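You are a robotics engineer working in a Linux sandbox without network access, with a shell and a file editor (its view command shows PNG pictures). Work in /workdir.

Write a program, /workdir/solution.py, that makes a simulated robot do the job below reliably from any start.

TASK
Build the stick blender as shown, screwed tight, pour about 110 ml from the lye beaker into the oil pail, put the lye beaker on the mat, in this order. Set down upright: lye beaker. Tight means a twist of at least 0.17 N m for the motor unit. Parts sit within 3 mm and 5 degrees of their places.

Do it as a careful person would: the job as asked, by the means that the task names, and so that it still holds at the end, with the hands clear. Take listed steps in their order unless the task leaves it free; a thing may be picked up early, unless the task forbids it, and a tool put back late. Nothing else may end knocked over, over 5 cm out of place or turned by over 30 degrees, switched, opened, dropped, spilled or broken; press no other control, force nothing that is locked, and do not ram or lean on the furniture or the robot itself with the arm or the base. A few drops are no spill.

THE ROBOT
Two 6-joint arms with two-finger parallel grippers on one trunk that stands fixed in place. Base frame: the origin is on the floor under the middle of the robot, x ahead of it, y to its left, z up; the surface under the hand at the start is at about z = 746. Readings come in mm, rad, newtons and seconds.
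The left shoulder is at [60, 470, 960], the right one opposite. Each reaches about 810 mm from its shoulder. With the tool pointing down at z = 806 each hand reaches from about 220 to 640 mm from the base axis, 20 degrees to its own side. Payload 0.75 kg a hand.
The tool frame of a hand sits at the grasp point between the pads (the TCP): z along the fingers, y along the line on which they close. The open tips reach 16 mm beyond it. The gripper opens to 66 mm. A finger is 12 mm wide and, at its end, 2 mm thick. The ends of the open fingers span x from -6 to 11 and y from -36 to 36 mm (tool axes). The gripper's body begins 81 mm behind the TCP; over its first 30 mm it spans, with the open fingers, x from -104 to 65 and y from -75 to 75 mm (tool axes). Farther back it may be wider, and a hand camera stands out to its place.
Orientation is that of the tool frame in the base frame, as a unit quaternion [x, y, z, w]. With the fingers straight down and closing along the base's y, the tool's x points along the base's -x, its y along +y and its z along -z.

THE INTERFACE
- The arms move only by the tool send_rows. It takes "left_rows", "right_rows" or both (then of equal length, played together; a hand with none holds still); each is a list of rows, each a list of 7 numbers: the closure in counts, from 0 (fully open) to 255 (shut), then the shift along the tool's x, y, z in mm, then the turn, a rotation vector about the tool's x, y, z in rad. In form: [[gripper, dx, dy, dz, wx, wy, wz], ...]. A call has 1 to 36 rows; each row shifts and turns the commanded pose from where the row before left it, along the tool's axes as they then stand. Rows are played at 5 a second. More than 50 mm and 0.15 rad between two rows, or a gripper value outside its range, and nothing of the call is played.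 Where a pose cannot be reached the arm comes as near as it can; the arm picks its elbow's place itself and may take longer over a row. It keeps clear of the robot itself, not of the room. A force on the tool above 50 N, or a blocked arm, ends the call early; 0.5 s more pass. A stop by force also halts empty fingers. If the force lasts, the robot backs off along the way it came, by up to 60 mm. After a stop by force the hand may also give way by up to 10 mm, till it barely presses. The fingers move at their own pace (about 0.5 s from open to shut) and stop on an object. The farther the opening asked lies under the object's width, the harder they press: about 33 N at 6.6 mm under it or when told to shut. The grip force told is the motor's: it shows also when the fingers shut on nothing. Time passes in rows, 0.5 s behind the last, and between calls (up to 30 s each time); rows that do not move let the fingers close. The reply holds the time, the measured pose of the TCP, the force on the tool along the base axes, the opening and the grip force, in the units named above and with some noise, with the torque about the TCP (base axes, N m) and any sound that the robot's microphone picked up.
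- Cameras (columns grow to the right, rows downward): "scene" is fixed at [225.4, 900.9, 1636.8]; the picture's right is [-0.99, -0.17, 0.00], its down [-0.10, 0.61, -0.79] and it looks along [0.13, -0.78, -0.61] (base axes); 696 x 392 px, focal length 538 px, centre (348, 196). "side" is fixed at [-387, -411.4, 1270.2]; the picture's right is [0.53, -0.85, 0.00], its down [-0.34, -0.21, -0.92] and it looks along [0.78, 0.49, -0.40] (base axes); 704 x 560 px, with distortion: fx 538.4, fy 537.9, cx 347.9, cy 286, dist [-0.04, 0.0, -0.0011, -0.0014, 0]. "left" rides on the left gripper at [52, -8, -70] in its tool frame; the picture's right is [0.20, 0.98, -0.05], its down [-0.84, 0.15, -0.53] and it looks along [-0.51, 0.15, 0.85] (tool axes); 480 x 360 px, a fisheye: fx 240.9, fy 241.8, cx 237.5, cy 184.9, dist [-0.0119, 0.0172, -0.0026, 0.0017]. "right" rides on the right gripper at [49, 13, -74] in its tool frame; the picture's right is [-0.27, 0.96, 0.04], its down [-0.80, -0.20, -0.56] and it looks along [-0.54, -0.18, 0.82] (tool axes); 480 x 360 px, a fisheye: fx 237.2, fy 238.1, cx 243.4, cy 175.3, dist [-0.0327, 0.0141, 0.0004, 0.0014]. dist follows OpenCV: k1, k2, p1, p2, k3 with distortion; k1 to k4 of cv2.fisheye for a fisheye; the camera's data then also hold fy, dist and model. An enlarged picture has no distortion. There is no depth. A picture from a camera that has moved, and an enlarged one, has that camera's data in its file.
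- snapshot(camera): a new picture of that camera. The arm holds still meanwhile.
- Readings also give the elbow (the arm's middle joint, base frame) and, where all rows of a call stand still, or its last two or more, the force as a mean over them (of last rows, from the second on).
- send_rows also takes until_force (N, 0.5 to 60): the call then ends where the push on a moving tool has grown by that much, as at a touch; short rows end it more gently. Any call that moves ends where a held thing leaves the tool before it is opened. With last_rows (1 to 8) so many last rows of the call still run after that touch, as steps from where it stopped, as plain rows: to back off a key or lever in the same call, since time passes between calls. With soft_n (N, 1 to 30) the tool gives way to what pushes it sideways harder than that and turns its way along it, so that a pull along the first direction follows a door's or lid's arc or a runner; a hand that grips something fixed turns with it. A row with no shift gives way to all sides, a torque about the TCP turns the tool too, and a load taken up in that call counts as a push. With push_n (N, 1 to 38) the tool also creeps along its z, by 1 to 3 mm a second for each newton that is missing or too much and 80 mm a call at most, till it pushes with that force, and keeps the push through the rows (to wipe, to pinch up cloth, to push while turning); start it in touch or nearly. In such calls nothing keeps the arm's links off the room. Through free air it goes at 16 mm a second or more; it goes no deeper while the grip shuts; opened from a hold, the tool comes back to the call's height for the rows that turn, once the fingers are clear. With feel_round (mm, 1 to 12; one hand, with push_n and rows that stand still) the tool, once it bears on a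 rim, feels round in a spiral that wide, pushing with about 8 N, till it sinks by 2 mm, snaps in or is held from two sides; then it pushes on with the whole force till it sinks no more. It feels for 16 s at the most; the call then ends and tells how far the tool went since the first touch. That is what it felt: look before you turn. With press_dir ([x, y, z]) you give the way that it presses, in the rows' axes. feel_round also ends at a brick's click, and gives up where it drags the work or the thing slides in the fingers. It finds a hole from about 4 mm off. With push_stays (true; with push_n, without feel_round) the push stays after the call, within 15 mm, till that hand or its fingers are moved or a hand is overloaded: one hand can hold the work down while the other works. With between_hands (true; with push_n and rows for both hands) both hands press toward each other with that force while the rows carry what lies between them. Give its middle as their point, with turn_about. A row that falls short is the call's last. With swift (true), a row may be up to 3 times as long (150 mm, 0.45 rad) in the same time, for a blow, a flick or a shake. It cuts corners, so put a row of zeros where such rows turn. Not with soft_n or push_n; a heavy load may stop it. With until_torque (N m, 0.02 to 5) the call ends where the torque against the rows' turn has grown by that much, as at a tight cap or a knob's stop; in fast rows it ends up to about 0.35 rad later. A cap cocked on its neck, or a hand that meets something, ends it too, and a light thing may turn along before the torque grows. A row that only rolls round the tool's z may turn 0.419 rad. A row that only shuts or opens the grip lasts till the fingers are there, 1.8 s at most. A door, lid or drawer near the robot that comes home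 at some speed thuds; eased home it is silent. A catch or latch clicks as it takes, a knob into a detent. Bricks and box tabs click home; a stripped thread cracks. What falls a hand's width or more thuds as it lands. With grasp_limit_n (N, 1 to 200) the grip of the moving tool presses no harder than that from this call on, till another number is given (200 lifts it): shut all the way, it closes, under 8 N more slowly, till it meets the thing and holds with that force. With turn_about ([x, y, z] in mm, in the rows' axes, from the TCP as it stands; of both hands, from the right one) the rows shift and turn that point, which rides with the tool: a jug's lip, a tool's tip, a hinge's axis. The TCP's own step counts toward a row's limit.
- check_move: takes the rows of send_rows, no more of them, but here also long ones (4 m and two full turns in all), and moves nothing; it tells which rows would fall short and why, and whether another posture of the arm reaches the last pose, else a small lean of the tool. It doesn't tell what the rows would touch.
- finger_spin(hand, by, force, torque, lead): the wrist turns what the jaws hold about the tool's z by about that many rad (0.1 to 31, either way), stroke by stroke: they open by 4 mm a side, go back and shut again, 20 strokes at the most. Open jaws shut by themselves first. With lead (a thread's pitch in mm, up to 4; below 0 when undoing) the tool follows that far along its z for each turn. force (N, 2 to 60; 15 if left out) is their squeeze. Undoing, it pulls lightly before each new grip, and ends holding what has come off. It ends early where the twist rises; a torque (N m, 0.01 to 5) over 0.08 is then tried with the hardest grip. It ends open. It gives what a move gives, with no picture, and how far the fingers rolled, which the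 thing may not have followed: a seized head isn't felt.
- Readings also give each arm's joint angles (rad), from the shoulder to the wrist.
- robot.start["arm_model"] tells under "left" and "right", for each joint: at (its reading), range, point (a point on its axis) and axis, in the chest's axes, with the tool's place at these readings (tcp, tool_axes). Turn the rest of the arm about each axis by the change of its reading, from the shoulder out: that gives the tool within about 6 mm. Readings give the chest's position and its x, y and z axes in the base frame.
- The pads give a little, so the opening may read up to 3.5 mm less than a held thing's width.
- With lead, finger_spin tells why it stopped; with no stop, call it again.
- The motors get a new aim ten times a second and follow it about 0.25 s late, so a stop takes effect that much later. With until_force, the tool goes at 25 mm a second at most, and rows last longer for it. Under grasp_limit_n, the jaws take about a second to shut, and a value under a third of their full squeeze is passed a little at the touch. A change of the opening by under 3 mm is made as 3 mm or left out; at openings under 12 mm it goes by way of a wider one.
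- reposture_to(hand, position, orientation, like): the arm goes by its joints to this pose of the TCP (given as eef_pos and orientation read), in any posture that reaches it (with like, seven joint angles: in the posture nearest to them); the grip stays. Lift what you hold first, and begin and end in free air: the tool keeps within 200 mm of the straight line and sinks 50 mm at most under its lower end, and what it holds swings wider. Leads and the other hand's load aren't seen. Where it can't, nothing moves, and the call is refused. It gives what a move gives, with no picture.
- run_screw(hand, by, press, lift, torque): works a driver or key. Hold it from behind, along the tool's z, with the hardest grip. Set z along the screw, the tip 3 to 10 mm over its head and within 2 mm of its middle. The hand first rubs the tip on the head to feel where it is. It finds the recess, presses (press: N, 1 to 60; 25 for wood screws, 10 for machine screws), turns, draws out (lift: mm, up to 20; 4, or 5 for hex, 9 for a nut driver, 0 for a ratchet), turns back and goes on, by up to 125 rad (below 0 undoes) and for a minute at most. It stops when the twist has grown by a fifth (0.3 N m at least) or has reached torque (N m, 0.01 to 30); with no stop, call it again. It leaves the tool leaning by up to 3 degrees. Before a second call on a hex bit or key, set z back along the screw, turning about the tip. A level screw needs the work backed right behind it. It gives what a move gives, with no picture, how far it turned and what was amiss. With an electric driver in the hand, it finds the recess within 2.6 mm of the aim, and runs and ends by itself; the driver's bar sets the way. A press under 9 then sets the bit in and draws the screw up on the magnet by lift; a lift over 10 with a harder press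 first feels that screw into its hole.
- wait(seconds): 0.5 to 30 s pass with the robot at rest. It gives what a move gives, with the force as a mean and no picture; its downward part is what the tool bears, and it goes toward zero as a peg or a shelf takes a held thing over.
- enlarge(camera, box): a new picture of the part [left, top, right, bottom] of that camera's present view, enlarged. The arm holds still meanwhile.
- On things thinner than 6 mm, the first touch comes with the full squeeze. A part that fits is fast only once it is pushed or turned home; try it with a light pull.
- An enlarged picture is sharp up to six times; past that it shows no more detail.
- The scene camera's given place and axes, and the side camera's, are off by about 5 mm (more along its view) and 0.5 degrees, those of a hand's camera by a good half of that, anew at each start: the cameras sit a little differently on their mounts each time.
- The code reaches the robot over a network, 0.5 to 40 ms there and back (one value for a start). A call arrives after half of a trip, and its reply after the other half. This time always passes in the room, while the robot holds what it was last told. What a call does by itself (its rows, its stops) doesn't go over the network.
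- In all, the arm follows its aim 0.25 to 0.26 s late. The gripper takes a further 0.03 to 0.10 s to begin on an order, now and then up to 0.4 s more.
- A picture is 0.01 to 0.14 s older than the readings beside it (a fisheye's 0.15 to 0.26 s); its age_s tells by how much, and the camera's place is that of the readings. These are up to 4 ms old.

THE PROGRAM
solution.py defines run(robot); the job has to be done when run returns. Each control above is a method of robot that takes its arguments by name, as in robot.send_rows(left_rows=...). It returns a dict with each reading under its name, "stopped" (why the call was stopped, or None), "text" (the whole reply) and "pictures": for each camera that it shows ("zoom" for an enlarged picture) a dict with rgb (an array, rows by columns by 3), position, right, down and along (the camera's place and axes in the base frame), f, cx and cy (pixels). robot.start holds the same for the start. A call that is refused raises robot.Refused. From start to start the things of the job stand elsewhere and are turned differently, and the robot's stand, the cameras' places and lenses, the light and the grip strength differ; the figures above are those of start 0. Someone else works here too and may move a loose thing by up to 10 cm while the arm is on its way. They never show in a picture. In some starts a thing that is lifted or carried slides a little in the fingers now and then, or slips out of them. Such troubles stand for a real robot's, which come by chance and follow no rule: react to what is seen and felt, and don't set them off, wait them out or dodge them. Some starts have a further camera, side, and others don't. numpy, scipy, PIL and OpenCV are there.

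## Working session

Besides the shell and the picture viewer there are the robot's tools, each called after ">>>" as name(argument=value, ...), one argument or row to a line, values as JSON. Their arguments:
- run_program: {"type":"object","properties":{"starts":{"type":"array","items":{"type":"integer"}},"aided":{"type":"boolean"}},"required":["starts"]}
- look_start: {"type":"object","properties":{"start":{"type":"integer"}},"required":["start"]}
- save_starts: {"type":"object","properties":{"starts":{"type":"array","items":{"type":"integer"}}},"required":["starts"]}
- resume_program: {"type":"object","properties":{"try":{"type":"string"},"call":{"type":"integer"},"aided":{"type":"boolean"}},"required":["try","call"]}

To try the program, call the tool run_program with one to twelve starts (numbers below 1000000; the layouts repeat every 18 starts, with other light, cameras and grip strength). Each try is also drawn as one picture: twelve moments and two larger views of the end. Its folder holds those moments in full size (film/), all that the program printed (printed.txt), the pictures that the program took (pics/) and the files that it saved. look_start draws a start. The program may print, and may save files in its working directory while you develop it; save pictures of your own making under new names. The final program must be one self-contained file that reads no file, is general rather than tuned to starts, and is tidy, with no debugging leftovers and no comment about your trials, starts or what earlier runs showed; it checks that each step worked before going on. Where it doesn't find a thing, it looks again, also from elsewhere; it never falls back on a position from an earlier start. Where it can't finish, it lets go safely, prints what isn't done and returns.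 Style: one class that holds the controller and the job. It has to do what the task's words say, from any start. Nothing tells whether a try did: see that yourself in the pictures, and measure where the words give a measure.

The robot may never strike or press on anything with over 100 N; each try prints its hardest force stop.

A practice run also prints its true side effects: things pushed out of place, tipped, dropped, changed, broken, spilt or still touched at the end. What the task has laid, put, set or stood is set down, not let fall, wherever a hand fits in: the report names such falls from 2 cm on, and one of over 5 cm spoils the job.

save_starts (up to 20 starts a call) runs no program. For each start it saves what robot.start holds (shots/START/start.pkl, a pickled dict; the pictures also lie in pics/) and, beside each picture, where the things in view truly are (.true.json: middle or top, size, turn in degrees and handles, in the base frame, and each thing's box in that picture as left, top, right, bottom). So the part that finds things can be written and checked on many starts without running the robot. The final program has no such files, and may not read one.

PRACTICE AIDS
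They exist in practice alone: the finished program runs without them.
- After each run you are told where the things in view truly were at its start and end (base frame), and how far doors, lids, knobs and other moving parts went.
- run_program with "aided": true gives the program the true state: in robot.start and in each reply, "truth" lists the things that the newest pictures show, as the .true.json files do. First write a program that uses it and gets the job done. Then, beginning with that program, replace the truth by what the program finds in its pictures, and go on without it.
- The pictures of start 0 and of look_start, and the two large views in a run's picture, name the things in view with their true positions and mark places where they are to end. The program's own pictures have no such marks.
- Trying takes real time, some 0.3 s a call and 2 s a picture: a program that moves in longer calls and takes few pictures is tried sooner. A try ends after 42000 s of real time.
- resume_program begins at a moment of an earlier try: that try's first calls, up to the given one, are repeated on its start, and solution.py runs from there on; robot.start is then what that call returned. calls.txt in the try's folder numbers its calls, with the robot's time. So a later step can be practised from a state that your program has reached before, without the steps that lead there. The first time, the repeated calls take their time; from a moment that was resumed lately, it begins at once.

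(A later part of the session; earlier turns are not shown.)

```bash
cd /workdir/src && cat p5_job.py | head -520
```

```text
    # ---------------------------------------------------------------------- taking and setting down

    @staticmethod
    def grasp(scale, height, pitch, roll=0.0):
        """The tool's pose in a thing's frame when the pads hold it at a height of its unscaled axis."""
        return shift(UP * height * scale.value) @ heading(0.0, pitch, roll) @ shift(-PAD)

    def present_grasp(self, thing):
        return inv(self.pose(thing)) @ self.tool(thing.holder)

    @staticmethod
    def drawn_back(tools, distance, rise=1.0):
        """Tool poses moved back from a grasp, and upward."""
        return shift(distance * unit(rise * UP - tools[..., :3, Z])) @ tools

    @staticmethod
    def open_gap(thing):
        return min(OPENING, HANDLING[thing.name].width + 24) if thing.name != "shaft" else OPENING

    @staticmethod
    def lifted(thing, tools):
        return shift(UP * (CARRY_HEIGHT if thing.name == "beaker" else LIFT)) @ tools

    def rate_holds(self, arm, thing, grasp, poses, start=None):
        """Costs, joints and poses of holding a thing on the table, for each spin of each pose about its axis.

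        The hand's path runs from above down to the thing, and from there back.
        """
        poses = (poses.reshape(-1, 1, 4, 4) @ turn(Z, SPINS)).reshape(-1, 4, 4)
        tools = poses @ grasp
        paths = [self.lifted(thing, tools)] + [self.drawn_back(tools, APPROACH * share) for share in (0, 0.5, 1)]
        costs, q = self.rate_paths(arm, np.stack(paths, 1), start, load=HANDLING[thing.name].weight,
                                   gap=self.open_gap(thing), touching=[thing.name, "mat"],
                                   cargo=None if start is None else (thing, inv(grasp)))
        return costs + 4 * abs(tools[:, Z, Y]), q, poses

    def choose_grasp(self, thing, rate_goal, signs=(1,), margins=MARGINS):
        """The arm, grasp, spin and approach posture that serve best for taking a thing and for what is to follow.

        The pitches that suit the thing are tried with each of the signs.
        """
        grip, pitches, best = HANDLING[thing.name].grip, HANDLING[thing.name].pitches, Record(cost=np.inf)
        if thing.name != "motor" and self.pose(thing)[Z, Z] < 0.5:
            pitches = TOPPLED_PITCHES
            if thing.name == "rod":  # nearer to its disc it lies higher
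                grip *= 0.6
        ways = list(itertools.product((0, np.pi), enumerate(np.outer(signs, pitches).flat), self.arms.values()))
        for margin in margins:
            self.margin = margin
            for roll, (rank, pitch), arm in ways:
                grasp = self.grasp(thing.scale, grip, pitch, roll)
                costs, q, _ = self.rate_holds(arm, thing, grasp, self.pose(thing))
                costs += 0.1 * rank + 0.5 * roll
                for i in costs.reshape(-1, 6).argmin(1) + np.arange(0, len(SPINS), 6):
                    cost = costs[i] + (rate_goal(arm, grasp, q[i, 0]) if costs[i] < best.cost else 0)
                    if cost < best.cost:
                        best = Record(cost=cost, arm=arm, grasp=grasp, spin=SPINS[i], posture=q[i, -1])
            if best.cost < np.inf:
                break
        return best

    @staticmethod
    def grips(arm, thing):
        return abs(arm.gap + 1.5 - HANDLING[thing.name].width * thing.scale.value[0]) < 4

    def close_on(self, arm, thing):
        """Shuts the fingers gently on a thing; tells whether they meet it."""
        width = HANDLING[thing.name].width * thing.scale.value[0]
        for gap in (width + 8, width + 2, width - 3, 0):
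            if gap < arm.gap - 3:
                self.set_gap(arm, gap, grasp_limit_n=20 if thing.name == "beaker" else 200)
        self.pause()
        return self.grips(arm, thing)

    def let_go(self, arm, gap=OPENING, rise=0.3, around=None):
        """Opens the fingers, centres them around a standing thing if one is given, and draws the hand back."""
        arm.held, arm.load = None, 0.0
        tool = self.tool(arm)
        self.line(arm, tool, NO_FORCE)
        if arm.gap + 10 < gap:
            self.set_gap(arm, arm.gap + 7)
        self.set_gap(arm, gap)
        if around:
            tool = tool @ shift([0, apply(inv(tool), self.middle(around)[None])[0, Y], 0])
            self.settle(arm, tool, within=1.0)
        self.line(arm, self.drawn_back(tool, APPROACH, rise), stride=5)

    def lift(self, arm, thing):
        """Lifts a thing; if it is too heavy that far out, it is first drawn nearer over the bare table."""
        weight, tool = HANDLING[thing.name].weight, self.tool(arm)
        for _ in range(10):
            tools = shift(np.array([[0], [10], [20]]) * spoke(SPINS)[:, None]) @ tool
            costs, q = self.rate_paths(arm, tools[:, 1:], bends=np.sign(arm.q[4:5]), load=weight)
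            burdens = weight_torques(np.vstack([q[:, 1], arm.q]), weight)[:, 1]
            costs[~(burdens[:-1] < burdens[-1] - 0.08)] = np.inf
            if burdens[-1] < EASY_LIFT + 0.2 or costs.min() == np.inf or thing.ground:
                break
            tool = tools[costs.argmin(), -1]
            self.line(arm, tool, NO_FORCE, stride=5)
        arm.load, thing.ground = weight, 0.0
        self.line(arm, self.lifted(thing, tool), stride=8)
        if self.tool(arm)[Z, 3] < tool[Z, 3] + LIFT / 2:
            raise RuntimeError(f"the {thing.name} does not come off the table")

    def pick(self, thing, rate_goal, signs=(1,)):
        """Takes a thing from the table and lifts it. Gives the arm that holds it."""
        for _ in range(5):
            choice = self.choose_grasp(thing, rate_goal, signs)
            if choice.cost == np.inf:
                break
            arm = choice.arm
            self.park(self.other(arm))
            self.set_gap(arm, self.open_gap(thing))
            self.overlook(arm, thing, self.raised(arm, choice.posture))
            if not self.still_in_place(arm, thing, 330):
                continue
            self.travel(arm, choice.posture)
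            tool = self.pose(thing) @ turn(Z, choice.spin) @ choice.grasp
            self.settle(arm, self.drawn_back(tool, APPROACH - 12), within=1.5)
            if not self.still_in_place(arm, thing, 230):
                continue
            pose = self.pose(thing) @ turn(Z, choice.spin)
            self.line(arm, pose @ choice.grasp, stride=8)
            self.settle(arm, pose @ choice.grasp, within=0.8)
            hold = inv(self.tool(arm)) @ pose
            if self.close_on(arm, thing):
                self.put(thing, hold, HELD, arm)
                arm.held = thing
                self.lift(arm, thing)
                return arm
            self.let_go(arm, self.open_gap(thing), rise=1)
        raise RuntimeError(f"the {thing.name} cannot be taken")

    def lower(self, arm, goal, stride=3.0):
        """Lowers the tool to a pose till it is borne up. Gives how far above that pose it has stopped."""
        height = self.tool(arm)[Z, 3] - goal[Z, 3]
        while True:
            height -= max(stride, min(8, height / 5))
            self.line(arm, shift(UP * height) @ goal, NO_FORCE)
            above = self.tool(arm)[Z, 3] - goal[Z, 3]
            if above - height > 4.5 + max(height, 0) / 30 or height < -12:
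                return above

    def free_poses(self, thing):
        """Poses in which a thing could rest at free spots of the table near it."""
        spots = np.column_stack(grid(np.arange(290, 600, 50), np.arange(-400, 520, 50), 0))
        gaps = [distance_to(other.form, apply(inv(self.shape_frame(other)), spots))
                for other in self.things.values() if other is not thing]
        merits = np.minimum(np.min(gaps, 0), 130) - norm(spots - self.middle(thing), axis=1) / 8
        poses = shift(spots[np.argsort(-merits)[:8]]) @ turn(Z, np.arange(8) * 0.75 * np.pi)
        if thing.name == "motor" or thing.name in PARTS and thing.dropped:
            return np.concatenate([poses, poses @ lying_stance(thing.form, thing.scale.value)])
        return poses

    def carry_over(self, arm, thing, poses):
        """Brings a held thing above the handiest of some poses on the table, and gives that pose."""
        grasp, upright = self.present_grasp(thing), thing.name == "beaker"
        for margin in MARGINS:
            self.margin = margin
            costs, q, spun = self.rate_holds(arm, thing, grasp, poses, arm.q if upright else None)
            if costs.min() < np.inf:
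                break
        else:
            raise RuntimeError(f"the {thing.name} cannot be set down")
        if upright:
            self.line(arm, self.lifted(thing, spun[costs.argmin()] @ grasp))
        else:
            self.travel(arm, q[costs.argmin(), 0])
        return spun[costs.argmin()]

    def set_down(self, arm, thing, pose):
        goal = pose @ self.present_grasp(thing)
        self.settle(arm, shift(UP * LIFT / 2) @ goal, within=1.5)
        self.lower(arm, goal)
        self.put_on_table(thing, pose)
        self.let_go(arm, self.open_gap(thing), rise=1)

    # ------------------------------------------------------------------------------------- building

    def stack(self):
        """The jig and the parts that are in it."""
        return [name for name in KIT if name in self.things and self.things[name].seated]

    def seat_of(self, part):
        """Where a part's foot goes: over what it goes onto, at its height in the jig."""
        handling = HANDLING[part.name]
        height = self.point_of(self.things["jig"], handling.seat)[Z]
        return np.append(self.top_of(self.things[handling.onto])[:2], height)

    def note_seated(self, part):
        self.put(part, shift(self.seat_of(part)), SEATED)
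        part.seated = True

    def rate_seatings(self, arm, part, grasp):
        """Costs and joints of lowering a part into its seat and drawing back, for each spin about its axis."""
        handling = HANDLING[part.name]
        tools = shift(self.seat_of(part)) @ turn(Z, SPINS) @ grasp
        above = (handling.entry - handling.seat) * part.scale.value + 2 * HOVER
        paths = [shift(UP * above * share) @ tools for share in (1, 0.5, 0)] + [self.drawn_back(tools, APPROACH, 0.3)]
        costs, q = self.rate_paths(arm, np.stack(paths, 1), load=handling.weight, gap=self.open_gap(part),
                                   touching=self.stack(), cargo=(part, inv(grasp)))
        if part.name == "motor":  # it is best set on where a long clockwise stroke begins
            strokes = stroke_lengths(costs, q[:, 2])
            costs = costs + 0.15 * (STROKE - strokes) + 3 * (strokes < SHORT_STROKE)
        return costs, q

    def seating_cost(self, part, arm, grasp, _posture):
        return self.rate_seatings(arm, part, grasp)[0].min()

    def prospect(self, part, pose):
        """What it will cost to take a part from a pose and seat it, once those before it are in the jig."""
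        things, self.things = self.things, {name: Record(**vars(thing)) for name, thing in self.things.items()}
        for name in PARTS[:PARTS.index(part.name)]:
            self.note_seated(self.things[name])
        part = self.things[part.name]
        self.put(part, pose, FIXED)
        cost = self.choose_grasp(part, partial(self.seating_cost, part), margins=MARGINS[:1]).cost
        self.things = things
        return cost

    def lay_ready(self, part):
        """Moves a part to a free spot if it could not be mounted from where it is."""
        if self.prospect(part, self.pose(part)) < np.inf:
            return
        poses = np.array([pose for pose in self.free_poses(part) if self.prospect(part, pose) < 3])

        def placing_cost(arm, grasp, _posture):
            return self.rate_holds(arm, part, grasp, poses)[0].min()

        if len(poses) and self.choose_grasp(part, placing_cost, (1, -1)).cost < np.inf:
            arm = self.pick(part, placing_cost, (1, -1))
            pose = self.carry_over(arm, part, poses)
            self.measure_held(part, [])
            self.set_down(arm, part, pose)
            self.park(arm)

    def upright_tool(self, part, foot):
        """The tool pose nearest to the present one in which a held part stands upright with its foot at a point."""
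        pose = self.pose(part)
        return shift(foot) @ turn(Z, np.arctan2(-pose[X, Y], pose[Y, Y])) @ self.present_grasp(part)

    def set_on(self, arm, part):
        """Carries a held part over its seat, lines it up by sight and lowers it as far as it goes by itself.

        Gives the tool's pose with the part in its seat.
        """
        handling, scale = HANDLING[part.name], part.scale.value[0]
        costs, q = self.rate_seatings(arm, part, self.present_grasp(part))
        if costs.min() == np.inf:
            raise RuntimeError(f"the {part.name} cannot be brought to its seat")
        self.travel(arm, q[costs.argmin(), 0])
        arm.sweep = [*q[costs.argmin(), ::-1], arm.q]
        seat, clear = self.seat_of(part), (handling.entry - handling.seat) * scale
        self.watch(self.other(arm), seat + lattice([-35, 35], [0, clear, clear + 40]), (0.15, 0.7))
        arm.sweep = []
        self.measure_held(part, self.stack())
        for attempt in range(6):
            self.line(arm, self.upright_tool(part, self.seat_of(part) + UP * (clear + HOVER)), stride=8)
            self.measure_held(part, self.stack())
            goal = self.upright_tool(part, self.seat_of(part) + (attempt > 1) * 1.2 * spoke(attempt * np.pi / 2))
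            self.settle(arm, shift(UP * (clear + 5)) @ goal, place(inv(self.present_grasp(part))))
            self.heard = ""
            felt = self.lower(arm, goal)
            self.measure_held(part, self.stack())
            seen = self.point_of(part, 0) - self.seat_of(part)
            if "snap" in self.heard or norm(seen[:2]) < 3.5 and (felt + seen[Z]) / 2 < handling.rests * scale + 2:
                return goal
        raise RuntimeError(f"the {part.name} does not go into its seat")

    def level_with(self, arm, tools, below=0.0):
        """Tool poses moved to the height at which the tool is, or a little below."""
        return shift(UP * (self.tool(arm)[Z, 3] - tools[..., Z, 3:] - below)) @ tools

    def bear_down(self, arm, tool, force):
        """Presses straight down with a force, keeping to the vertical through a tool pose."""
        self.line(arm, self.level_with(arm, tool, min(force, 1)), -UP * force)
        self.learn(arm, self.path_through(arm, self.level_with(arm, tool)))

    def click_home(self, arm, home):
        """Presses the tool toward a pose, harder and harder, till a click is heard; tells whether one was."""
        bias = arm.bias.copy()
        for force in PRESSES:
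            if "snap" in self.heard or arm.force > FORCE_LIMIT or self.tool(arm)[Z, 3] < home[Z, 3] - 4:
                break
            self.bear_down(arm, home, force)
        self.bear_down(arm, home, force / 2)
        arm.bias = bias
        self.bear_down(arm, home, 0)
        return "snap" in self.heard

    def ways_to_stack(self, arm, tools, gap, rise):
        """For each of some tool poses at the stack, a hand's way there and its cost."""
        paths = np.stack([self.drawn_back(tools, APPROACH * share, rise) for share in (1, 0.5, 0)], 1)
        costs, q = self.rate_paths(arm, paths, gap=gap, touching=[*self.stack()[1:], "body"])
        return [Record(cost=cost, arm=arm, gap=gap, rise=rise, postures=postures, tool=tool)
                for cost, postures, tool in zip(costs, q, tools)]

    def reach(self, way):
        if way.cost == np.inf:
            raise RuntimeError("no hand reaches the stack")
        self.set_gap(way.arm, way.gap)
        self.travel(way.arm, way.postures[0])
        self.settle(way.arm, self.drawn_back(way.tool, APPROACH - 12, way.rise), within=1.5)
        self.line(way.arm, way.tool, stride=8)
        self.settle(way.arm, way.tool)

    def push_home(self, part):
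        """Clicks a part home with the tips of the shut fingers; tells whether it clicked."""
        tools = shift(self.top_of(part) + UP * HOVER) @ heading(*grid(SPINS, (1.3, 1.05, 0.8))) @ shift(-FINGERTIP)
        way = cheapest(way for arm in self.arms.values() for way in self.ways_to_stack(arm, tools, 0, 2))
        self.reach(way)
        home = shift(UP * (self.seat_of(part) - self.point_of(part, 0) - HOVER)) @ way.tool
        self.heard = ""
        self.lower(way.arm, home)
        clicked = self.click_home(way.arm, home)
        self.line(way.arm, self.drawn_back(home, APPROACH, way.rise))
        self.set_gap(way.arm, OPENING)
        return clicked

    def screw(self, arm, part, stroke, press, twist, helper=None):
        """Presses a gripped part down and turns it clockwise, in strokes of so many steps, till it surely takes more
        than a twist; tells whether it came to that.

        The readings show the joints' friction, too, so they are compared with those of the first strokes. A helper
        holds the shaft from the third stroke on.
        """
        tool, axis = self.tool(arm), shift(self.middle(part))
        twists, rises, counts = [[] for _ in range(stroke)], [0.0] * STROKE, np.arange(1, STROKE + 1)

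        def swing(first, last, force=None):
            spins = -SPINS[1] * np.linspace(first, last, 2 * abs(last - first) + 1)[1:]
            self.follow(arm, self.path_through(arm, axis @ turn(Z, spins) @ inv(axis) @ tool), force)

        for strokes, step in (divmod(done, stroke) for done in range(THREAD)):
            if strokes and not step:
                self.bear_down(arm, self.tool(arm), 0)
                if arm.held:
                    self.set_gap(helper, HELPING_GAP)
                else:
                    self.set_gap(arm, OPENING)
                swing(stroke, 0)
                self.settle(arm, tool, within=0.7)
                if helper and strokes >= 2:
                    self.close_on(helper, self.new_thing("shaft"))
                if not self.close_on(arm, part):
                    raise RuntimeError("the motor is not between the fingers")
            swing(step, step + 1, -UP * press)
            rises.insert(0, arm.twist - np.median(twists[step][:2 if helper else 30 // stroke] or arm.twist))
            twists[step].append(arm.twist)
            self.trace(SPINS[1] * (strokes * stroke + step + 1), rises[0], helper)
            reached = any(np.cumsum(rises[:STROKE]) / counts > twist + 4 * TWIST_NOISE / np.sqrt(counts))
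            if reached:
                break
        self.bear_down(arm, self.tool(arm), 0)
        return reached

    def screw_on(self, arm, motor):
        """Runs the gripped motor down its thread, if the hand has room to turn; tells whether it had.

        Pressing keeps the shaft from turning along in the jig before the thread's end.
        """
        self.park(self.other(arm))
        axis = shift(self.middle(motor))
        tools = axis @ turn(Z, SPINS) @ inv(axis) @ self.tool(arm)
        costs, q = self.rate_paths(arm, np.stack([tools, self.drawn_back(tools, APPROACH, 0.3)], 1),
                                   bends=np.sign(arm.q[4:5]), gap=OPENING, touching=self.stack())
        costs[0] = 0
        stroke = stroke_lengths(costs, q[:, 0])[0]
        if stroke >= SHORT_STROKE:
            self.screw(arm, motor, stroke, SCREW_PRESS, SNUG)
        return stroke >= SHORT_STROKE

    def plan_tightening(self, arm, grasps, foot, stroke):
        """The best ways for a hand, in one of the grasps, to turn the motor by a stroke, and for the other hand to
        hold the shaft, when that has its foot at a point."""
        helper, poses, plans = self.other(arm), shift(foot) @ turn(Z, SPINS), []
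        arm.sweep = helper.sweep = [PARKED]
        tools = np.concatenate([poses @ self.grasp(self.kit_scale, *how) for how in HELPING_GRASPS])
        tools = np.array([way.tool for way in self.ways_to_stack(helper, tools, HELPING_GAP, 0) if way.cost < 3])
        for grasp in grasps if len(tools) else ():
            ways = self.ways_to_stack(arm, poses @ grasp, OPENING, 0.3)
            q = np.array([way.postures[-1] for way in ways])
            for i in np.flatnonzero(stroke_lengths(np.array([way.cost for way in ways]), q) > stroke)[::2]:
                arm.sweep = [q[i], q[i - stroke]]
                holding = cheapest(self.ways_to_stack(helper, tools, HELPING_GAP, 0))
                plans.append(Record(cost=ways[i].cost + holding.cost, turning=ways[i], holding=holding))
        arm.sweep = helper.sweep = []
        return cheapest(plans)

    def tighten_in_jig(self, plan):
        motor, shaft, arm, helper = self.things["motor"], self.things["shaft"], plan.turning.arm, plan.holding.arm
        self.reach(plan.turning)
        self.reach(plan.holding)
        tight = self.close_on(arm, motor) and self.screw(arm, motor, SHORT_STROKE, SCREW_PRESS / 2, TIGHT, helper)
        self.let_go(arm, around=motor)
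        self.let_go(helper, HELPING_GAP, rise=0, around=shaft)
        return tight

    def join_parts(self):
        """Notes the parts in the jig as one loose body."""
        if not self.things["motor"].fast:
            self.things["motor"].seated = False
            raise RuntimeError("the motor is not on its thread")
        body, pose = self.new_thing("body"), self.pose(self.things["shaft"])
        self.put(body, pose, SEATED)
        body.ground, body.parts = pose[Z, 3], {name: self.things.pop(name) for name in self.stack()[1:]}
        self.things["body"] = body
        return body

    def tighten_aloft(self, body):
        """Lifts the body to where both hands reach it, tightens it there and puts it back into the jig."""
        arm = self.pick(body, partial(self.seating_cost, body))
        helper, tight = self.other(arm), False
        for spot in sorted(MEETING_SPOTS, key=lambda spot: norm(spot - self.seat_of(body)) + spot[Z]):
            plan = self.plan_tightening(arm, [self.present_grasp(body)], spot, STROKE_ALOFT)
            if plan.cost < 2.5:
                self.travel(arm, plan.turning.postures[-1])
                self.travel(helper, plan.holding.postures[0])
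                self.measure_held(body, [])
                self.settle(arm, self.upright_tool(body, spot), within=1.0)
                self.reach(plan.holding)
                tight = self.screw(arm, body, STROKE_ALOFT, 0, TIGHT, helper)
                self.let_go(helper, HELPING_GAP, rise=0)
                self.park(helper)
                break
        self.set_on(arm, body)
        self.things.update(self.things.pop("body").parts)
        self.let_go(arm, around=self.things["motor"])
        return tight

    def tighten(self):
        """Tightens the motor while the other hand holds the shaft; tells whether it is tight."""
        if "body" in self.things:
            return self.tighten_aloft(self.things["body"])
        foot = self.top_of(self.things["shaft"]) - UP * SHAPES["shaft"].height * self.kit_scale.value
        grasps = [self.grasp(self.kit_scale, *how) for how in TURNING_GRASPS]
        plan = cheapest(self.plan_tightening(arm, grasps, foot, SHORT_STROKE) for arm in self.arms.values())
        return self.tighten_in_jig(plan) if plan.cost < np.inf else self.tighten_aloft(self.join_parts())

    def check_seat(self, part):
        """Looks whether a part is in the stack, and whether it is right down in its seat."""
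        looks = self.glance(self.middle(part) - UP * 20, part.form.height + 90, self.arms.values())
        offsets = lattice(np.arange(-2, 3), np.arange(-1.0, 10.0))
        scores = self.support(part, self.views(looks, part), self.pose(part), offsets, 0.8, part.clarity / 2)
        if scores.max() < 0.4 * part.clarity:
            part.seated = part.fast = False
            part.dropped = part.lost = True
            raise RuntimeError(f"the {part.name} is not in its seat")
        part.nudge.value[:3] += offsets[(scores - 0.004 * norm(offsets, axis=1)).argmax()]
        self.refine(looks, self.stack())
        if part.name not in LOOSE_PARTS and (self.point_of(part, 0) - self.seat_of(part))[Z] > 3:
            part.fast = False

    def insert(self, part):
        """Takes a part, puts it into its seat, and clicks or screws it home as far as that hand can."""
        for later in PARTS[PARTS.index(part.name):]:
            self.lay_ready(self.things[later])
        arm = self.pick(part, partial(self.seating_cost, part))
        home = self.set_on(arm, part)
        part.fast = self.click_home(arm, home) if part.name in CLICKING_PARTS else part.name in LOOSE_PARTS
        self.note_seated(part)
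        arm.held, arm.load = None, 0.0
        if part.name == "motor":
            part.fast = self.screw_on(arm, part)
        self.let_go(arm, self.open_gap(part), around=part)

    def mount(self, name):
        """Does what is left to do for a part to be fast in its seat."""
        part = (self.things["body"].parts if "body" in self.things else self.things)[name]
        if not part.seated:
            self.insert(part)
        if name in self.things:
            self.check_seat(part)
            self.park_both()
        if name == "motor" or not part.fast:
            done = self.tighten() if name == "motor" else self.push_home(part)
            part.fast |= done
            self.check_seat(part)
            self.park_both()
            if not (done and part.fast):
                raise RuntimeError(f"the {name} is not fast")

    # -------------------------------------------------------------------------------------- pouring

    def pouring_poses(self, bearing, side, extra, tilts):
        """The beaker's poses as it tilts toward the pail's middle along a bearing.

        The hand points to a side of that bearing, and the lip is an extra height above the lowest one possible.
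        """
        pail, beaker = self.things["pail"], SHAPES["beaker"]
        height = np.minimum(LIP_INSET / np.tan(tilts) + RIM_GAP / np.sin(tilts) + pail.form.height,
                            beaker.height * np.cos(tilts) + CARRY_HEIGHT)
        lips = (height + extra)[..., None] * UP + [LIP_INSET - bore("pail", pail.form.height), 0, 0]
        return (shift(place(self.pose(pail))) @ turn(Z, bearing) @ shift(lips) @ turn(Y, tilts)
                @ shift([-beaker.radius, 0, -beaker.height]) @ turn(Z, side))

    def plan_pour(self, arm, grasp, start):
        """The best way to carry the beaker from a posture to the pail, to pour, and to go on to the mat."""
        beaker = self.things["beaker"]
        ways = np.column_stack(grid(SPINS[::2], np.radians([-110, -90, -70, -50, 50, 70, 90, 110]), (0, 25)))
        tools = self.pouring_poses(*ways.T[..., None], TILTS[::11]) @ grasp
        costs, q = self.rate_paths(arm, tools, start, gap=HANDLING["beaker"].width, cargo=(beaker, inv(grasp)))
        costs += 0.5 * abs(np.cos(ways[:, 1])) + ways[:, 2] / 50
        for i in np.argsort(costs)[:6]:
            if costs[i] < np.inf:
                onward = self.rate_holds(arm, beaker, grasp, self.on_mat(), q[i, -tools.shape[1]])[0].min()
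                if onward < np.inf:
                    return Record(cost=costs[i] + onward, way=ways[i], postures=list(q[i]))
        return Record(cost=np.inf)

    def on_mat(self):
        return shift(self.top_of(self.things["mat"]))

    def level_in_pail(self):
        pail = self.things["pail"]
        return self.level_in(pail, self.glance(self.middle(pail), 200, self.arms.values()), np.arange(15, 75, 0.1))

    def tilt_beaker(self, arm, way, first, last):
        """Tilts the beaker about its lip, slowly where the lye runs."""
        paces = np.where((beaker_keeps(TILTS) < self.fill + 15) & (last > first), 0.012, 0.04)
```

```bash
cd /workdir/src && sed -n 520,650p p5_job.py; cat hooks.py; cat x5.py; cat sm.sh lg.sh
```

```text
        paces = np.where((beaker_keeps(TILTS) < self.fill + 15) & (last > first), 0.012, 0.04)
        rows = np.cumsum(TILTS[0] / paces)
        first, last = np.interp([first, last], TILTS, rows)
        tilts = np.interp(np.linspace(first, last, int(abs(last - first)) + 2)[1:], rows, TILTS)
        self.follow(arm, self.path_through(arm, self.pouring_poses(*way, tilts) @ self.present_grasp(arm.held)))

    def pour_lye(self):
        """Tilts the beaker till it can hold no more than should stay in it, and checks the rise in the pail."""
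        beaker, pail = self.things["beaker"], self.things["pail"]
        arm = self.pick(beaker, lambda *hold: self.plan_pour(*hold).cost)
        watcher, tilt = self.other(arm), TILTS[0]
        for _ in range(3):
            plan = self.plan_pour(arm, self.present_grasp(beaker), arm.q)
            if plan.cost == np.inf:
                raise RuntimeError("the beaker cannot be brought to the pail")
            self.line(arm, self.pouring_poses(*plan.way, tilt) @ self.present_grasp(beaker))
            arm.sweep = [arm.q, *plan.postures[-9:]]
            self.watch(watcher, self.middle(pail) + 0.8 * pail.form.radius * spoke(SPINS), (0.6, 1.0))
            arm.sweep = []
            if self.still_in_place(watcher, pail, 260):
                break
            self.park(watcher)
        else:
            raise RuntimeError("the pail does not stay in its place")
        self.measure_held(beaker, ["pail"])
        self.line(arm, self.pouring_poses(*plan.way, tilt) @ self.present_grasp(beaker))
        if self.oil_level is None:
            self.oil_level = self.level_in_pail() - MENISCUS["pail"]
        rest = self.fill - DOSE
        try:
            for _ in range(3):
                last, tilt = tilt, np.interp(-rest, -beaker_keeps(TILTS), TILTS)
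                self.tilt_beaker(arm, plan.way, last, tilt)
                self.pause(3)
                poured = volume("pail", self.oil_level, self.level_in_pail())
                self.trace_pour(arm, tilt, poured, self.fill)
                if poured > DOSE - 20:
                    break
                rest -= (DOSE - poured) / 2
        finally:
            self.tilt_beaker(arm, plan.way, np.arccos(self.pose(beaker)[Z, Z]), TILTS[0])
        print(f"poured about {poured:.0f} ml")

    def put_beaker_on_mat(self):
        beaker, mat = self.things["beaker"], self.things["mat"]

        def placing_cost(arm, grasp, posture):
            return self.rate_holds(arm, beaker, grasp, self.on_mat(), posture)[0].min()

        arm = beaker.holder or self.pick(beaker, placing_cost)
        watcher = self.other(arm)
        for _ in range(3):
            self.park(watcher)
            pose = self.carry_over(arm, beaker, self.on_mat())
            tools = self.drawn_back(pose @ self.present_grasp(beaker), np.array([[0], [APPROACH]]))
            arm.sweep = [arm.q, *self.joints(arm, tools, np.sign(arm.q[4]))]
            self.watch(watcher, self.middle(mat) + 0.7 * mat.form.radius * spoke(SPINS), (0.5, 1.2))
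            arm.sweep = []
            if self.still_in_place(watcher, mat, 260):
                break
        self.measure_held(beaker, ["mat"])
        self.set_down(arm, beaker, pose)
        beaker.ground, beaker.clarity = pose[Z, 3], 0.18  # with little in it, it hardly shows
        self.still_in_place(arm, beaker, 260)
        if abs(place(inv(self.pose(mat)) @ self.pose(beaker))[:2]).max() > mat.form.slab[X] - beaker.form.radius:
            raise RuntimeError("the beaker is not on the mat")

    # -------------------------------------------------------------------------------- the whole job

    def put_aside(self, arm, thing):
        """Sets a held thing down at a free spot, or where it is if it has hardly left the table."""
        pose, top = self.pose(thing), max(self.top_of(self.things[name])[Z] for name in self.stack())
        foot = self.point_of(thing, 0) - self.point_of(self.things["jig"], 0)
        lowest = foot[Z] + thing.scale.value[0] * (thing.form.profile[:, :2] @ [-norm(pose[:2, Z]), pose[Z, Z]]).min()
        if lowest < 12 and norm(foot[:2]) > 30:
            self.put_on_table(thing, shift(-UP * lowest) @ pose)
            self.let_go(arm, self.open_gap(thing), rise=1)
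            return
        if norm(foot[:2]) < 30 and foot[Z] < top + HOVER:
            self.line(arm, shift(UP * (top + HOVER - foot[Z])) @ self.tool(arm), stride=8)
        self.park(self.other(arm))
        self.set_down(arm, thing, self.carry_over(arm, thing, self.free_poses(thing)))

    def free_hands(self):
        """Sets down what the hands hold, and notes what has slipped out of them."""
        self.pause()
        for arm in sorted(self.arms.values(), key=lambda arm: bool(arm.held)):
            arm.sweep, thing = [], arm.held
            if thing and self.grips(arm, thing):
                self.put_aside(arm, thing)
            elif thing or arm.closure == 255:
                if thing:
                    self.put(thing, self.pose(thing), STANDING)
                    thing.dropped = thing.lost = True
                self.let_go(arm)

    def find_lost(self):
        for thing in list(self.things.values()):
            if thing.lost:
                self.find_again(self.arms["left" if self.middle(thing)[Y] > 0 else "right"], thing)

    def attempt(self, *actions):
        """Runs some actions; tells whether they went through."""
        try:
            for action in actions:
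                action()
        except (RuntimeError, self.robot.Refused) as trouble:
            print(f"trouble: {trouble}")
            return False
        return True

    def run(self, first=0):
        steps = [("find the things", self.survey),
                 *((f"mount the {name}", partial(self.mount, name)) for name in PARTS),
                 ("pour the lye", self.pour_lye),
                 ("put the beaker on the mat", self.put_beaker_on_mat)][first:]
        recovery = (self.free_hands, self.find_lost, self.park_both)
        while steps and (self.attempt(steps[0][1]) or any(self.attempt(*recovery, steps[0][1]) for _ in range(5))):
            steps.pop(0)
        if not any(self.attempt(self.free_hands, self.park_both) for _ in range(3)):
            steps.append(("clear the hands", self.park_both))
        print("not done: " + ", ".join(name for name, _ in steps) if steps else "all done")


def run(robot):
    BlenderJob(robot).run()

# ================================================================ development hooks (not part of the program)
import pickle as _pickle, time as _time, os as _os, io as _io, traceback as _tb
np.set_printoptions(precision=2, suppress=True, linewidth=200)
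cv2.setNumThreads(1)
DEV = Record(n=0, pics=0, f=None, t0=_time.time(), truth={}, calls=[], dumps=0)
def say(*a): print(DEV.n, '%4.0fs' % (_time.time() - DEV.t0), *a, file=DEV.f, flush=True)
class _P(_pickle.Pickler):
    def reducer_override(s, o):
        if isinstance(o, Record) and hasattr(o, 'fields'): return Record, (), {k: v for k, v in vars(o).items() if k not in ('colours', 'fields')}
        return NotImplemented
def dump(job, label, *extra):
    DEV.dumps += 1; name = '%03d_%s.pkl' % (DEV.dumps, label); _os.makedirs('st', exist_ok=True)
    _P(open('st/' + name, 'wb')).dump(({k: v for k, v in vars(job).items() if k != 'robot'}, extra, dict(DEV.truth), DEV.n)); return name
_call = BlenderJob.call
def _call2(self, control, **kw):
    r = _call(self, control, **kw); DEV.n += 1
    for t in r.get('truth') or []: DEV.truth[t['name']] = dict(t, n=DEV.n)
    DEV.calls.append((DEV.n, control, {k: v for k, v in r.items() if k not in ('pictures', 'text')}, {h: (a.q, a.aim) for h, a in self.arms.items()}))
    extra = [l for l in r['text'].split('\n') if not l.startswith(('t:', 'left_', 'right_', 'chest', 'left joints', 'right joints', 'taken', 'stops so far')) and 'times; it has' not in l]
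    if r['stopped'] or extra: say('   !!', control, r['stopped'], extra)
    return r
BlenderJob.call = _call2
_look = BlenderJob.look
def _look2(self, *a):
    L = _look(self, *a)
    for l in L: l.file = (_os.getcwd(), DEV.pics); DEV.pics += 1
    return L
BlenderJob.look = _look2
NAMES = {'rod': 'beater rod', 'shaft': 'blender shaft', 'coupling': 'drive coupling', 'motor': 'motor unit', 'battery': 'battery pack', 'beaker': 'lye beaker', 'pail': 'oil pail', 'mat': 'mat'}
def _tr(job, t):
    T = DEV.truth.get(NAMES.get(t.name)); R = job.pose(t)
    s = '%s %s tilt %.1f' % (t.name, job.middle(t).round(1), np.degrees(np.arccos(min(1, R[2, 2]))))
    if T and hasattr(job, 'gauge'):
        c = T.get('centre', T.get('top')); w = np.polyval(job.gauge[0], c[0] + 1j * c[1])
        s += ' | true-est %s tilt %s yaw %s%s' % ((np.array([w.real, w.imag, c[2] - job.gauge[1]]) - job.middle(t)).round(1), T.get('tilt'), T['yaw'], ' OLD' * (T['n'] < DEV.n - 5))
    return s
def _wrap(name, post=None, pre=None, save=False):
    f = getattr(BlenderJob, name, None)
    if f is None: return
    def g(self, *a, **k):
        if save: d = dump(self, name, *a)
        if pre: say(name, pre(self, *a), d if save else '')
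        r = f(self, *a, **k)
        if post:
            s = post(self, r, *a)
            if s: say(' ', name, s, d[:3] if save else '')
        return r
    setattr(BlenderJob, name, g)
def _surveyed(j, r):
    N = [n for n in NAMES if NAMES[n] in DEV.truth]
    if N:
        A = np.array([j.middle(j.things[n])[:2] for n in N]) @ [1, 1j]; B = np.array([DEV.truth[NAMES[n]].get('centre', DEV.truth[NAMES[n]].get('top'))[:2] for n in N]) @ [1, 1j]
        ok = abs(A - B) < 25; j.gauge = np.polyfit(B[ok], A[ok], 1), DEV.truth['oil pail']['foot_top_z'][0]; say('survey errors', abs(np.polyval(j.gauge[0], B) - A).round(1))
    return 'scale %.3f jig %s clarity %s' % (j.kit_scale.value[0], j.middle(j.things['jig'])[:2].round(), np.array([t.clarity for t in j.things.values()]))
_wrap('survey', _surveyed)
_wrap('mount', pre=lambda j, t: '=========== ' + t, save=True)
_wrap('pour_lye', pre=lambda j: '===========', save=True)
_wrap('put_beaker_on_mat', pre=lambda j: '===========', save=True)
_wrap('free_hands', pre=lambda j: '===========', save=True)
_wrap('push_home', lambda j, r, t: str(r), save=True)
_wrap('carry_over', lambda j, r, a, t, p: '%s %s' % (t.name, place(r).round()), save=True)
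_wrap('level_in', lambda j, r, v, *a: '%s %.1f peak %.2f' % (v.name, r, j.profile.max()), save=True)
_wrap('lift', lambda j, r, a, t: 'W %.1f' % weight_torques(a.q, a.load)[1] if weight_torques(a.q, a.load)[1] > 9.5 else None)
_wrap('plan_pour', lambda j, r, a, g, s: a.held and '%.2f %s' % (r.cost, getattr(r, 'way', '')))
_cg = BlenderJob.choose_grasp
def _cg2(j, t, *a, **k):
    c = _cg(j, t, *a, **k)
    if not k: say('  choose_grasp', t.name, 'margin', j.margin, '%s cost %.2f pitch %.2f%s q %s' % (c.arm.name, c.cost, np.arcsin(-c.grasp[2, 2]), 'R' * int(c.grasp[1, 1] < 0), c.posture) if c.cost < 99 else 'NONE')
    return c
BlenderJob.choose_grasp = _cg2
_print = print
def print(*a, **k):
    if not k:
        say('PRINT', *a)
        if str(a[0]).startswith('trouble'): say('    at', [f.name for f in _tb.extract_tb(__import__('sys').exc_info()[2]) if f.name != 'g'])
    else: _print(*a, **k)
def _trace_pour(self, arm, tilt, poured, fill):
    say('  pour tilt %.1f (%.1f) poured %.1f fill %.1f' % (np.degrees(tilt), np.degrees(np.arccos(self.pose(arm.held)[2, 2])), poured, fill), 'pics', DEV.pics, 'true tilt', DEV.truth.get('lye beaker', {}).get('tilt'), [{k: v for k, v in DEV.truth.get(n, {}).items() if k not in ('name', 'centre', 'size', 'yaw', 'tilt', 'foot_top_z', 'top')} for n in ('lye beaker', 'oil pail')])
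BlenderJob.trace_pour = _trace_pour
_wrap('presence', lambda j, r, t, L, u=0: '%s %.2f/%.2f n=%d' % (t.name, r, t.clarity, len(L)) if len(L) < 12 and (not u or r < .7 * t.clarity) else None, save=True)
_wrap('still_in_place', lambda j, r, a, t, w: _tr(j, t) if w < 300 or not r else None)
_wrap('find_again', lambda j, r, a, t: _tr(j, t))
_wrap('find', lambda j, r, t, L, a: None if len(L) > 30 and r else '%s %s' % (t.name, r), save=True)
_wrap('close_on', lambda j, r, a, t: '%s gap %.1f' % (r, a.gap) if not r or t.name == 'beaker' else None)
def _fih(j, r, t, L): DEV.fih = 'n=%d' % len(L)
_wrap('find_in_hand', _fih, save=True)
_wrap('measure_held', lambda j, r, t, *a: '%s pad %s %s %s' % (DEV.fih, apply(j.present_grasp(t), PAD[None])[0].round(1), _tr(j, t), '%03d' % DEV.dumps) + (' foot %s' % (j.point_of(t, 0) - j.seat_of(t)).round(1) if t.name in KIT[1:] else '') + (' true ' + str([(DEV.truth[NAMES[n]]['centre'], DEV.truth[NAMES[n]]['tilt']) for n in ('rod', 'shaft')]) if t.name == 'body' and DEV.truth else ''))
_wrap('lower', lambda j, r, *a: '%.1f' % r)
_wrap('click_home', lambda j, r, a, g: '%s max F %.0f at %s' % (r, max(c[2][a.name + '_contact_force'][2] for c in DEV.calls[-5:] if c[1] != 'enlarge'), (place(j.tool(a)) - place(g)).round(1)))
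_wrap('check_seat', lambda j, r, t: '%.1f %s' % ((j.point_of(t, 0) - j.seat_of(t))[Z], _tr(j, t)), save=True)
_wrap('screw', lambda j, r, a, *b: '%s %s %s %s' % (r, a.name, b[0].name, int(b[1])), save=True)
_wrap('plan_tightening', lambda j, r, a, g, f, s: '%s %s %.2f' % (a.name, f.round(), r.cost))
_wrap('tighten', pre=lambda j: '', save=True)
_settle = BlenderJob.settle
def _settle2(self, arm, goal, *a, **k):
    n = DEV.n; _settle(self, arm, goal, *a, **k)
    if DEV.n - n > 7: say('  settle took', DEV.n - n, step_between(goal, self.tool(arm)), arm.q)
BlenderJob.settle = _settle2
def _trace(self, turned, rise, helper):
    s = ''
    if DEV.truth and (turned < .2 or turned > 5.9 or helper):
        self.look(self.cameras['scene'], self.middle(self.things.get('motor') or self.things['body']), 500); m, h = DEV.truth['motor unit'], DEV.truth['blender shaft']
        s = 'motor %s shaft %s rel %s dz %s tilt %s %s' % (m['yaw'], h['yaw'], (m['yaw'] - h['yaw']) % 360, m['centre'][2] - h['centre'][2], m['tilt'], 'OLD' * (h['n'] < DEV.n))
    print('%.0f %.2f' % (np.degrees(turned), rise), *('%.2f' % a.twist for a in self.arms.values()), s, file=open('screw.txt', 'a'))
BlenderJob.trace = _trace
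def run(robot):
    DEV.f = open('log.txt', 'w'); DEV.t0 = _time.time()
    for t in robot.start.get('truth') or []: DEV.truth[t['name']] = dict(t, n=0)
    if robot.start.get('t', 1) > 0:
        job = BlenderJob.__new__(BlenderJob); st, _, DEV.truth, DEV.n = _pickle.load(open(open('/workdir/src/resume.txt').read().strip(), 'rb')); vars(job).update(st, robot=robot)
    else: job = BlenderJob(robot)
    try: job.run(len(job.things) and 1 + (3 if 'body' in job.things else sum(job.things[n].fast for n in PARTS)) + (getattr(job, "oil_level", None) is not None))
    except BaseException: say(''.join(_tb.format_exc().splitlines(True)[-9:]))
    finally: dump(job, 'end'); _pickle.dump(DEV.calls, open('calls.pkl', 'wb')); say('end cpu %.0f' % _time.process_time())
_pt = BlenderJob.plan_tightening
def _pt2(self, arm, grasps, foot, s):
    k = int(_os.getcwd().split('start')[-1])
    return Record(cost=np.inf) if k in (91, 93) and 'body' not in self.things else _pt(self, arm, grasps, foot, s)
BlenderJob.plan_tightening = _pt2
BlenderJob.pour_lye = BlenderJob.put_beaker_on_mat = lambda s: None
# sm.sh run [starts]: key events
r=$1; shift; S="$@"; [ -z "$S" ] && S=$(ls -d /workdir/runs/${r}_start* | sed 's/.*start//')
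for s in $S; do echo "== $s: $(grep -E 'PRINT|click_home|screw |tighten|push_home|pour tilt|level_in|find_again|lift|!!|Error|settle took| at \[' /workdir/runs/${r}_start$s/log.txt | grep -v -E "'heard: snap'\]|poured about|_set_on2.\]|level_in pail|tighten [ 0-9]" | sed -E 's/ +[0-9]+s +/ /; s/ +/ /g; s/\[ /[/g; s/ \| true-est//; s/ yaw.*//; s/ pics [0-9]+//; s/(settle took [0-9]+).*/\1/; s/[0-9]+_[a-z_]+\.pkl//; s/click_home/click/; s/level_in //; s/PRINT //; s/ true tilt.*//; s/!! send_rows None ..(left|right) hand out of reach.*/short/; s/np.int64//; s/ max F//' | cut -c1-${W:-130} | head -${N:-22} | tr '\n' ';')"; done
# lg.sh run start from-pattern [n]
sed -n "/$3/,\$p" /workdir/runs/$1_start$2/log.txt | grep -v -E 'presence|still_in_place' | sed -E 's/ +[0-9]+s +/ /; s/ +/ /g; s/measure_held/mh/; s/ yaw [-0-9.]+//; s/\[ /[/g' | cut -c1-${W:-230} | head -${4:-40}
```

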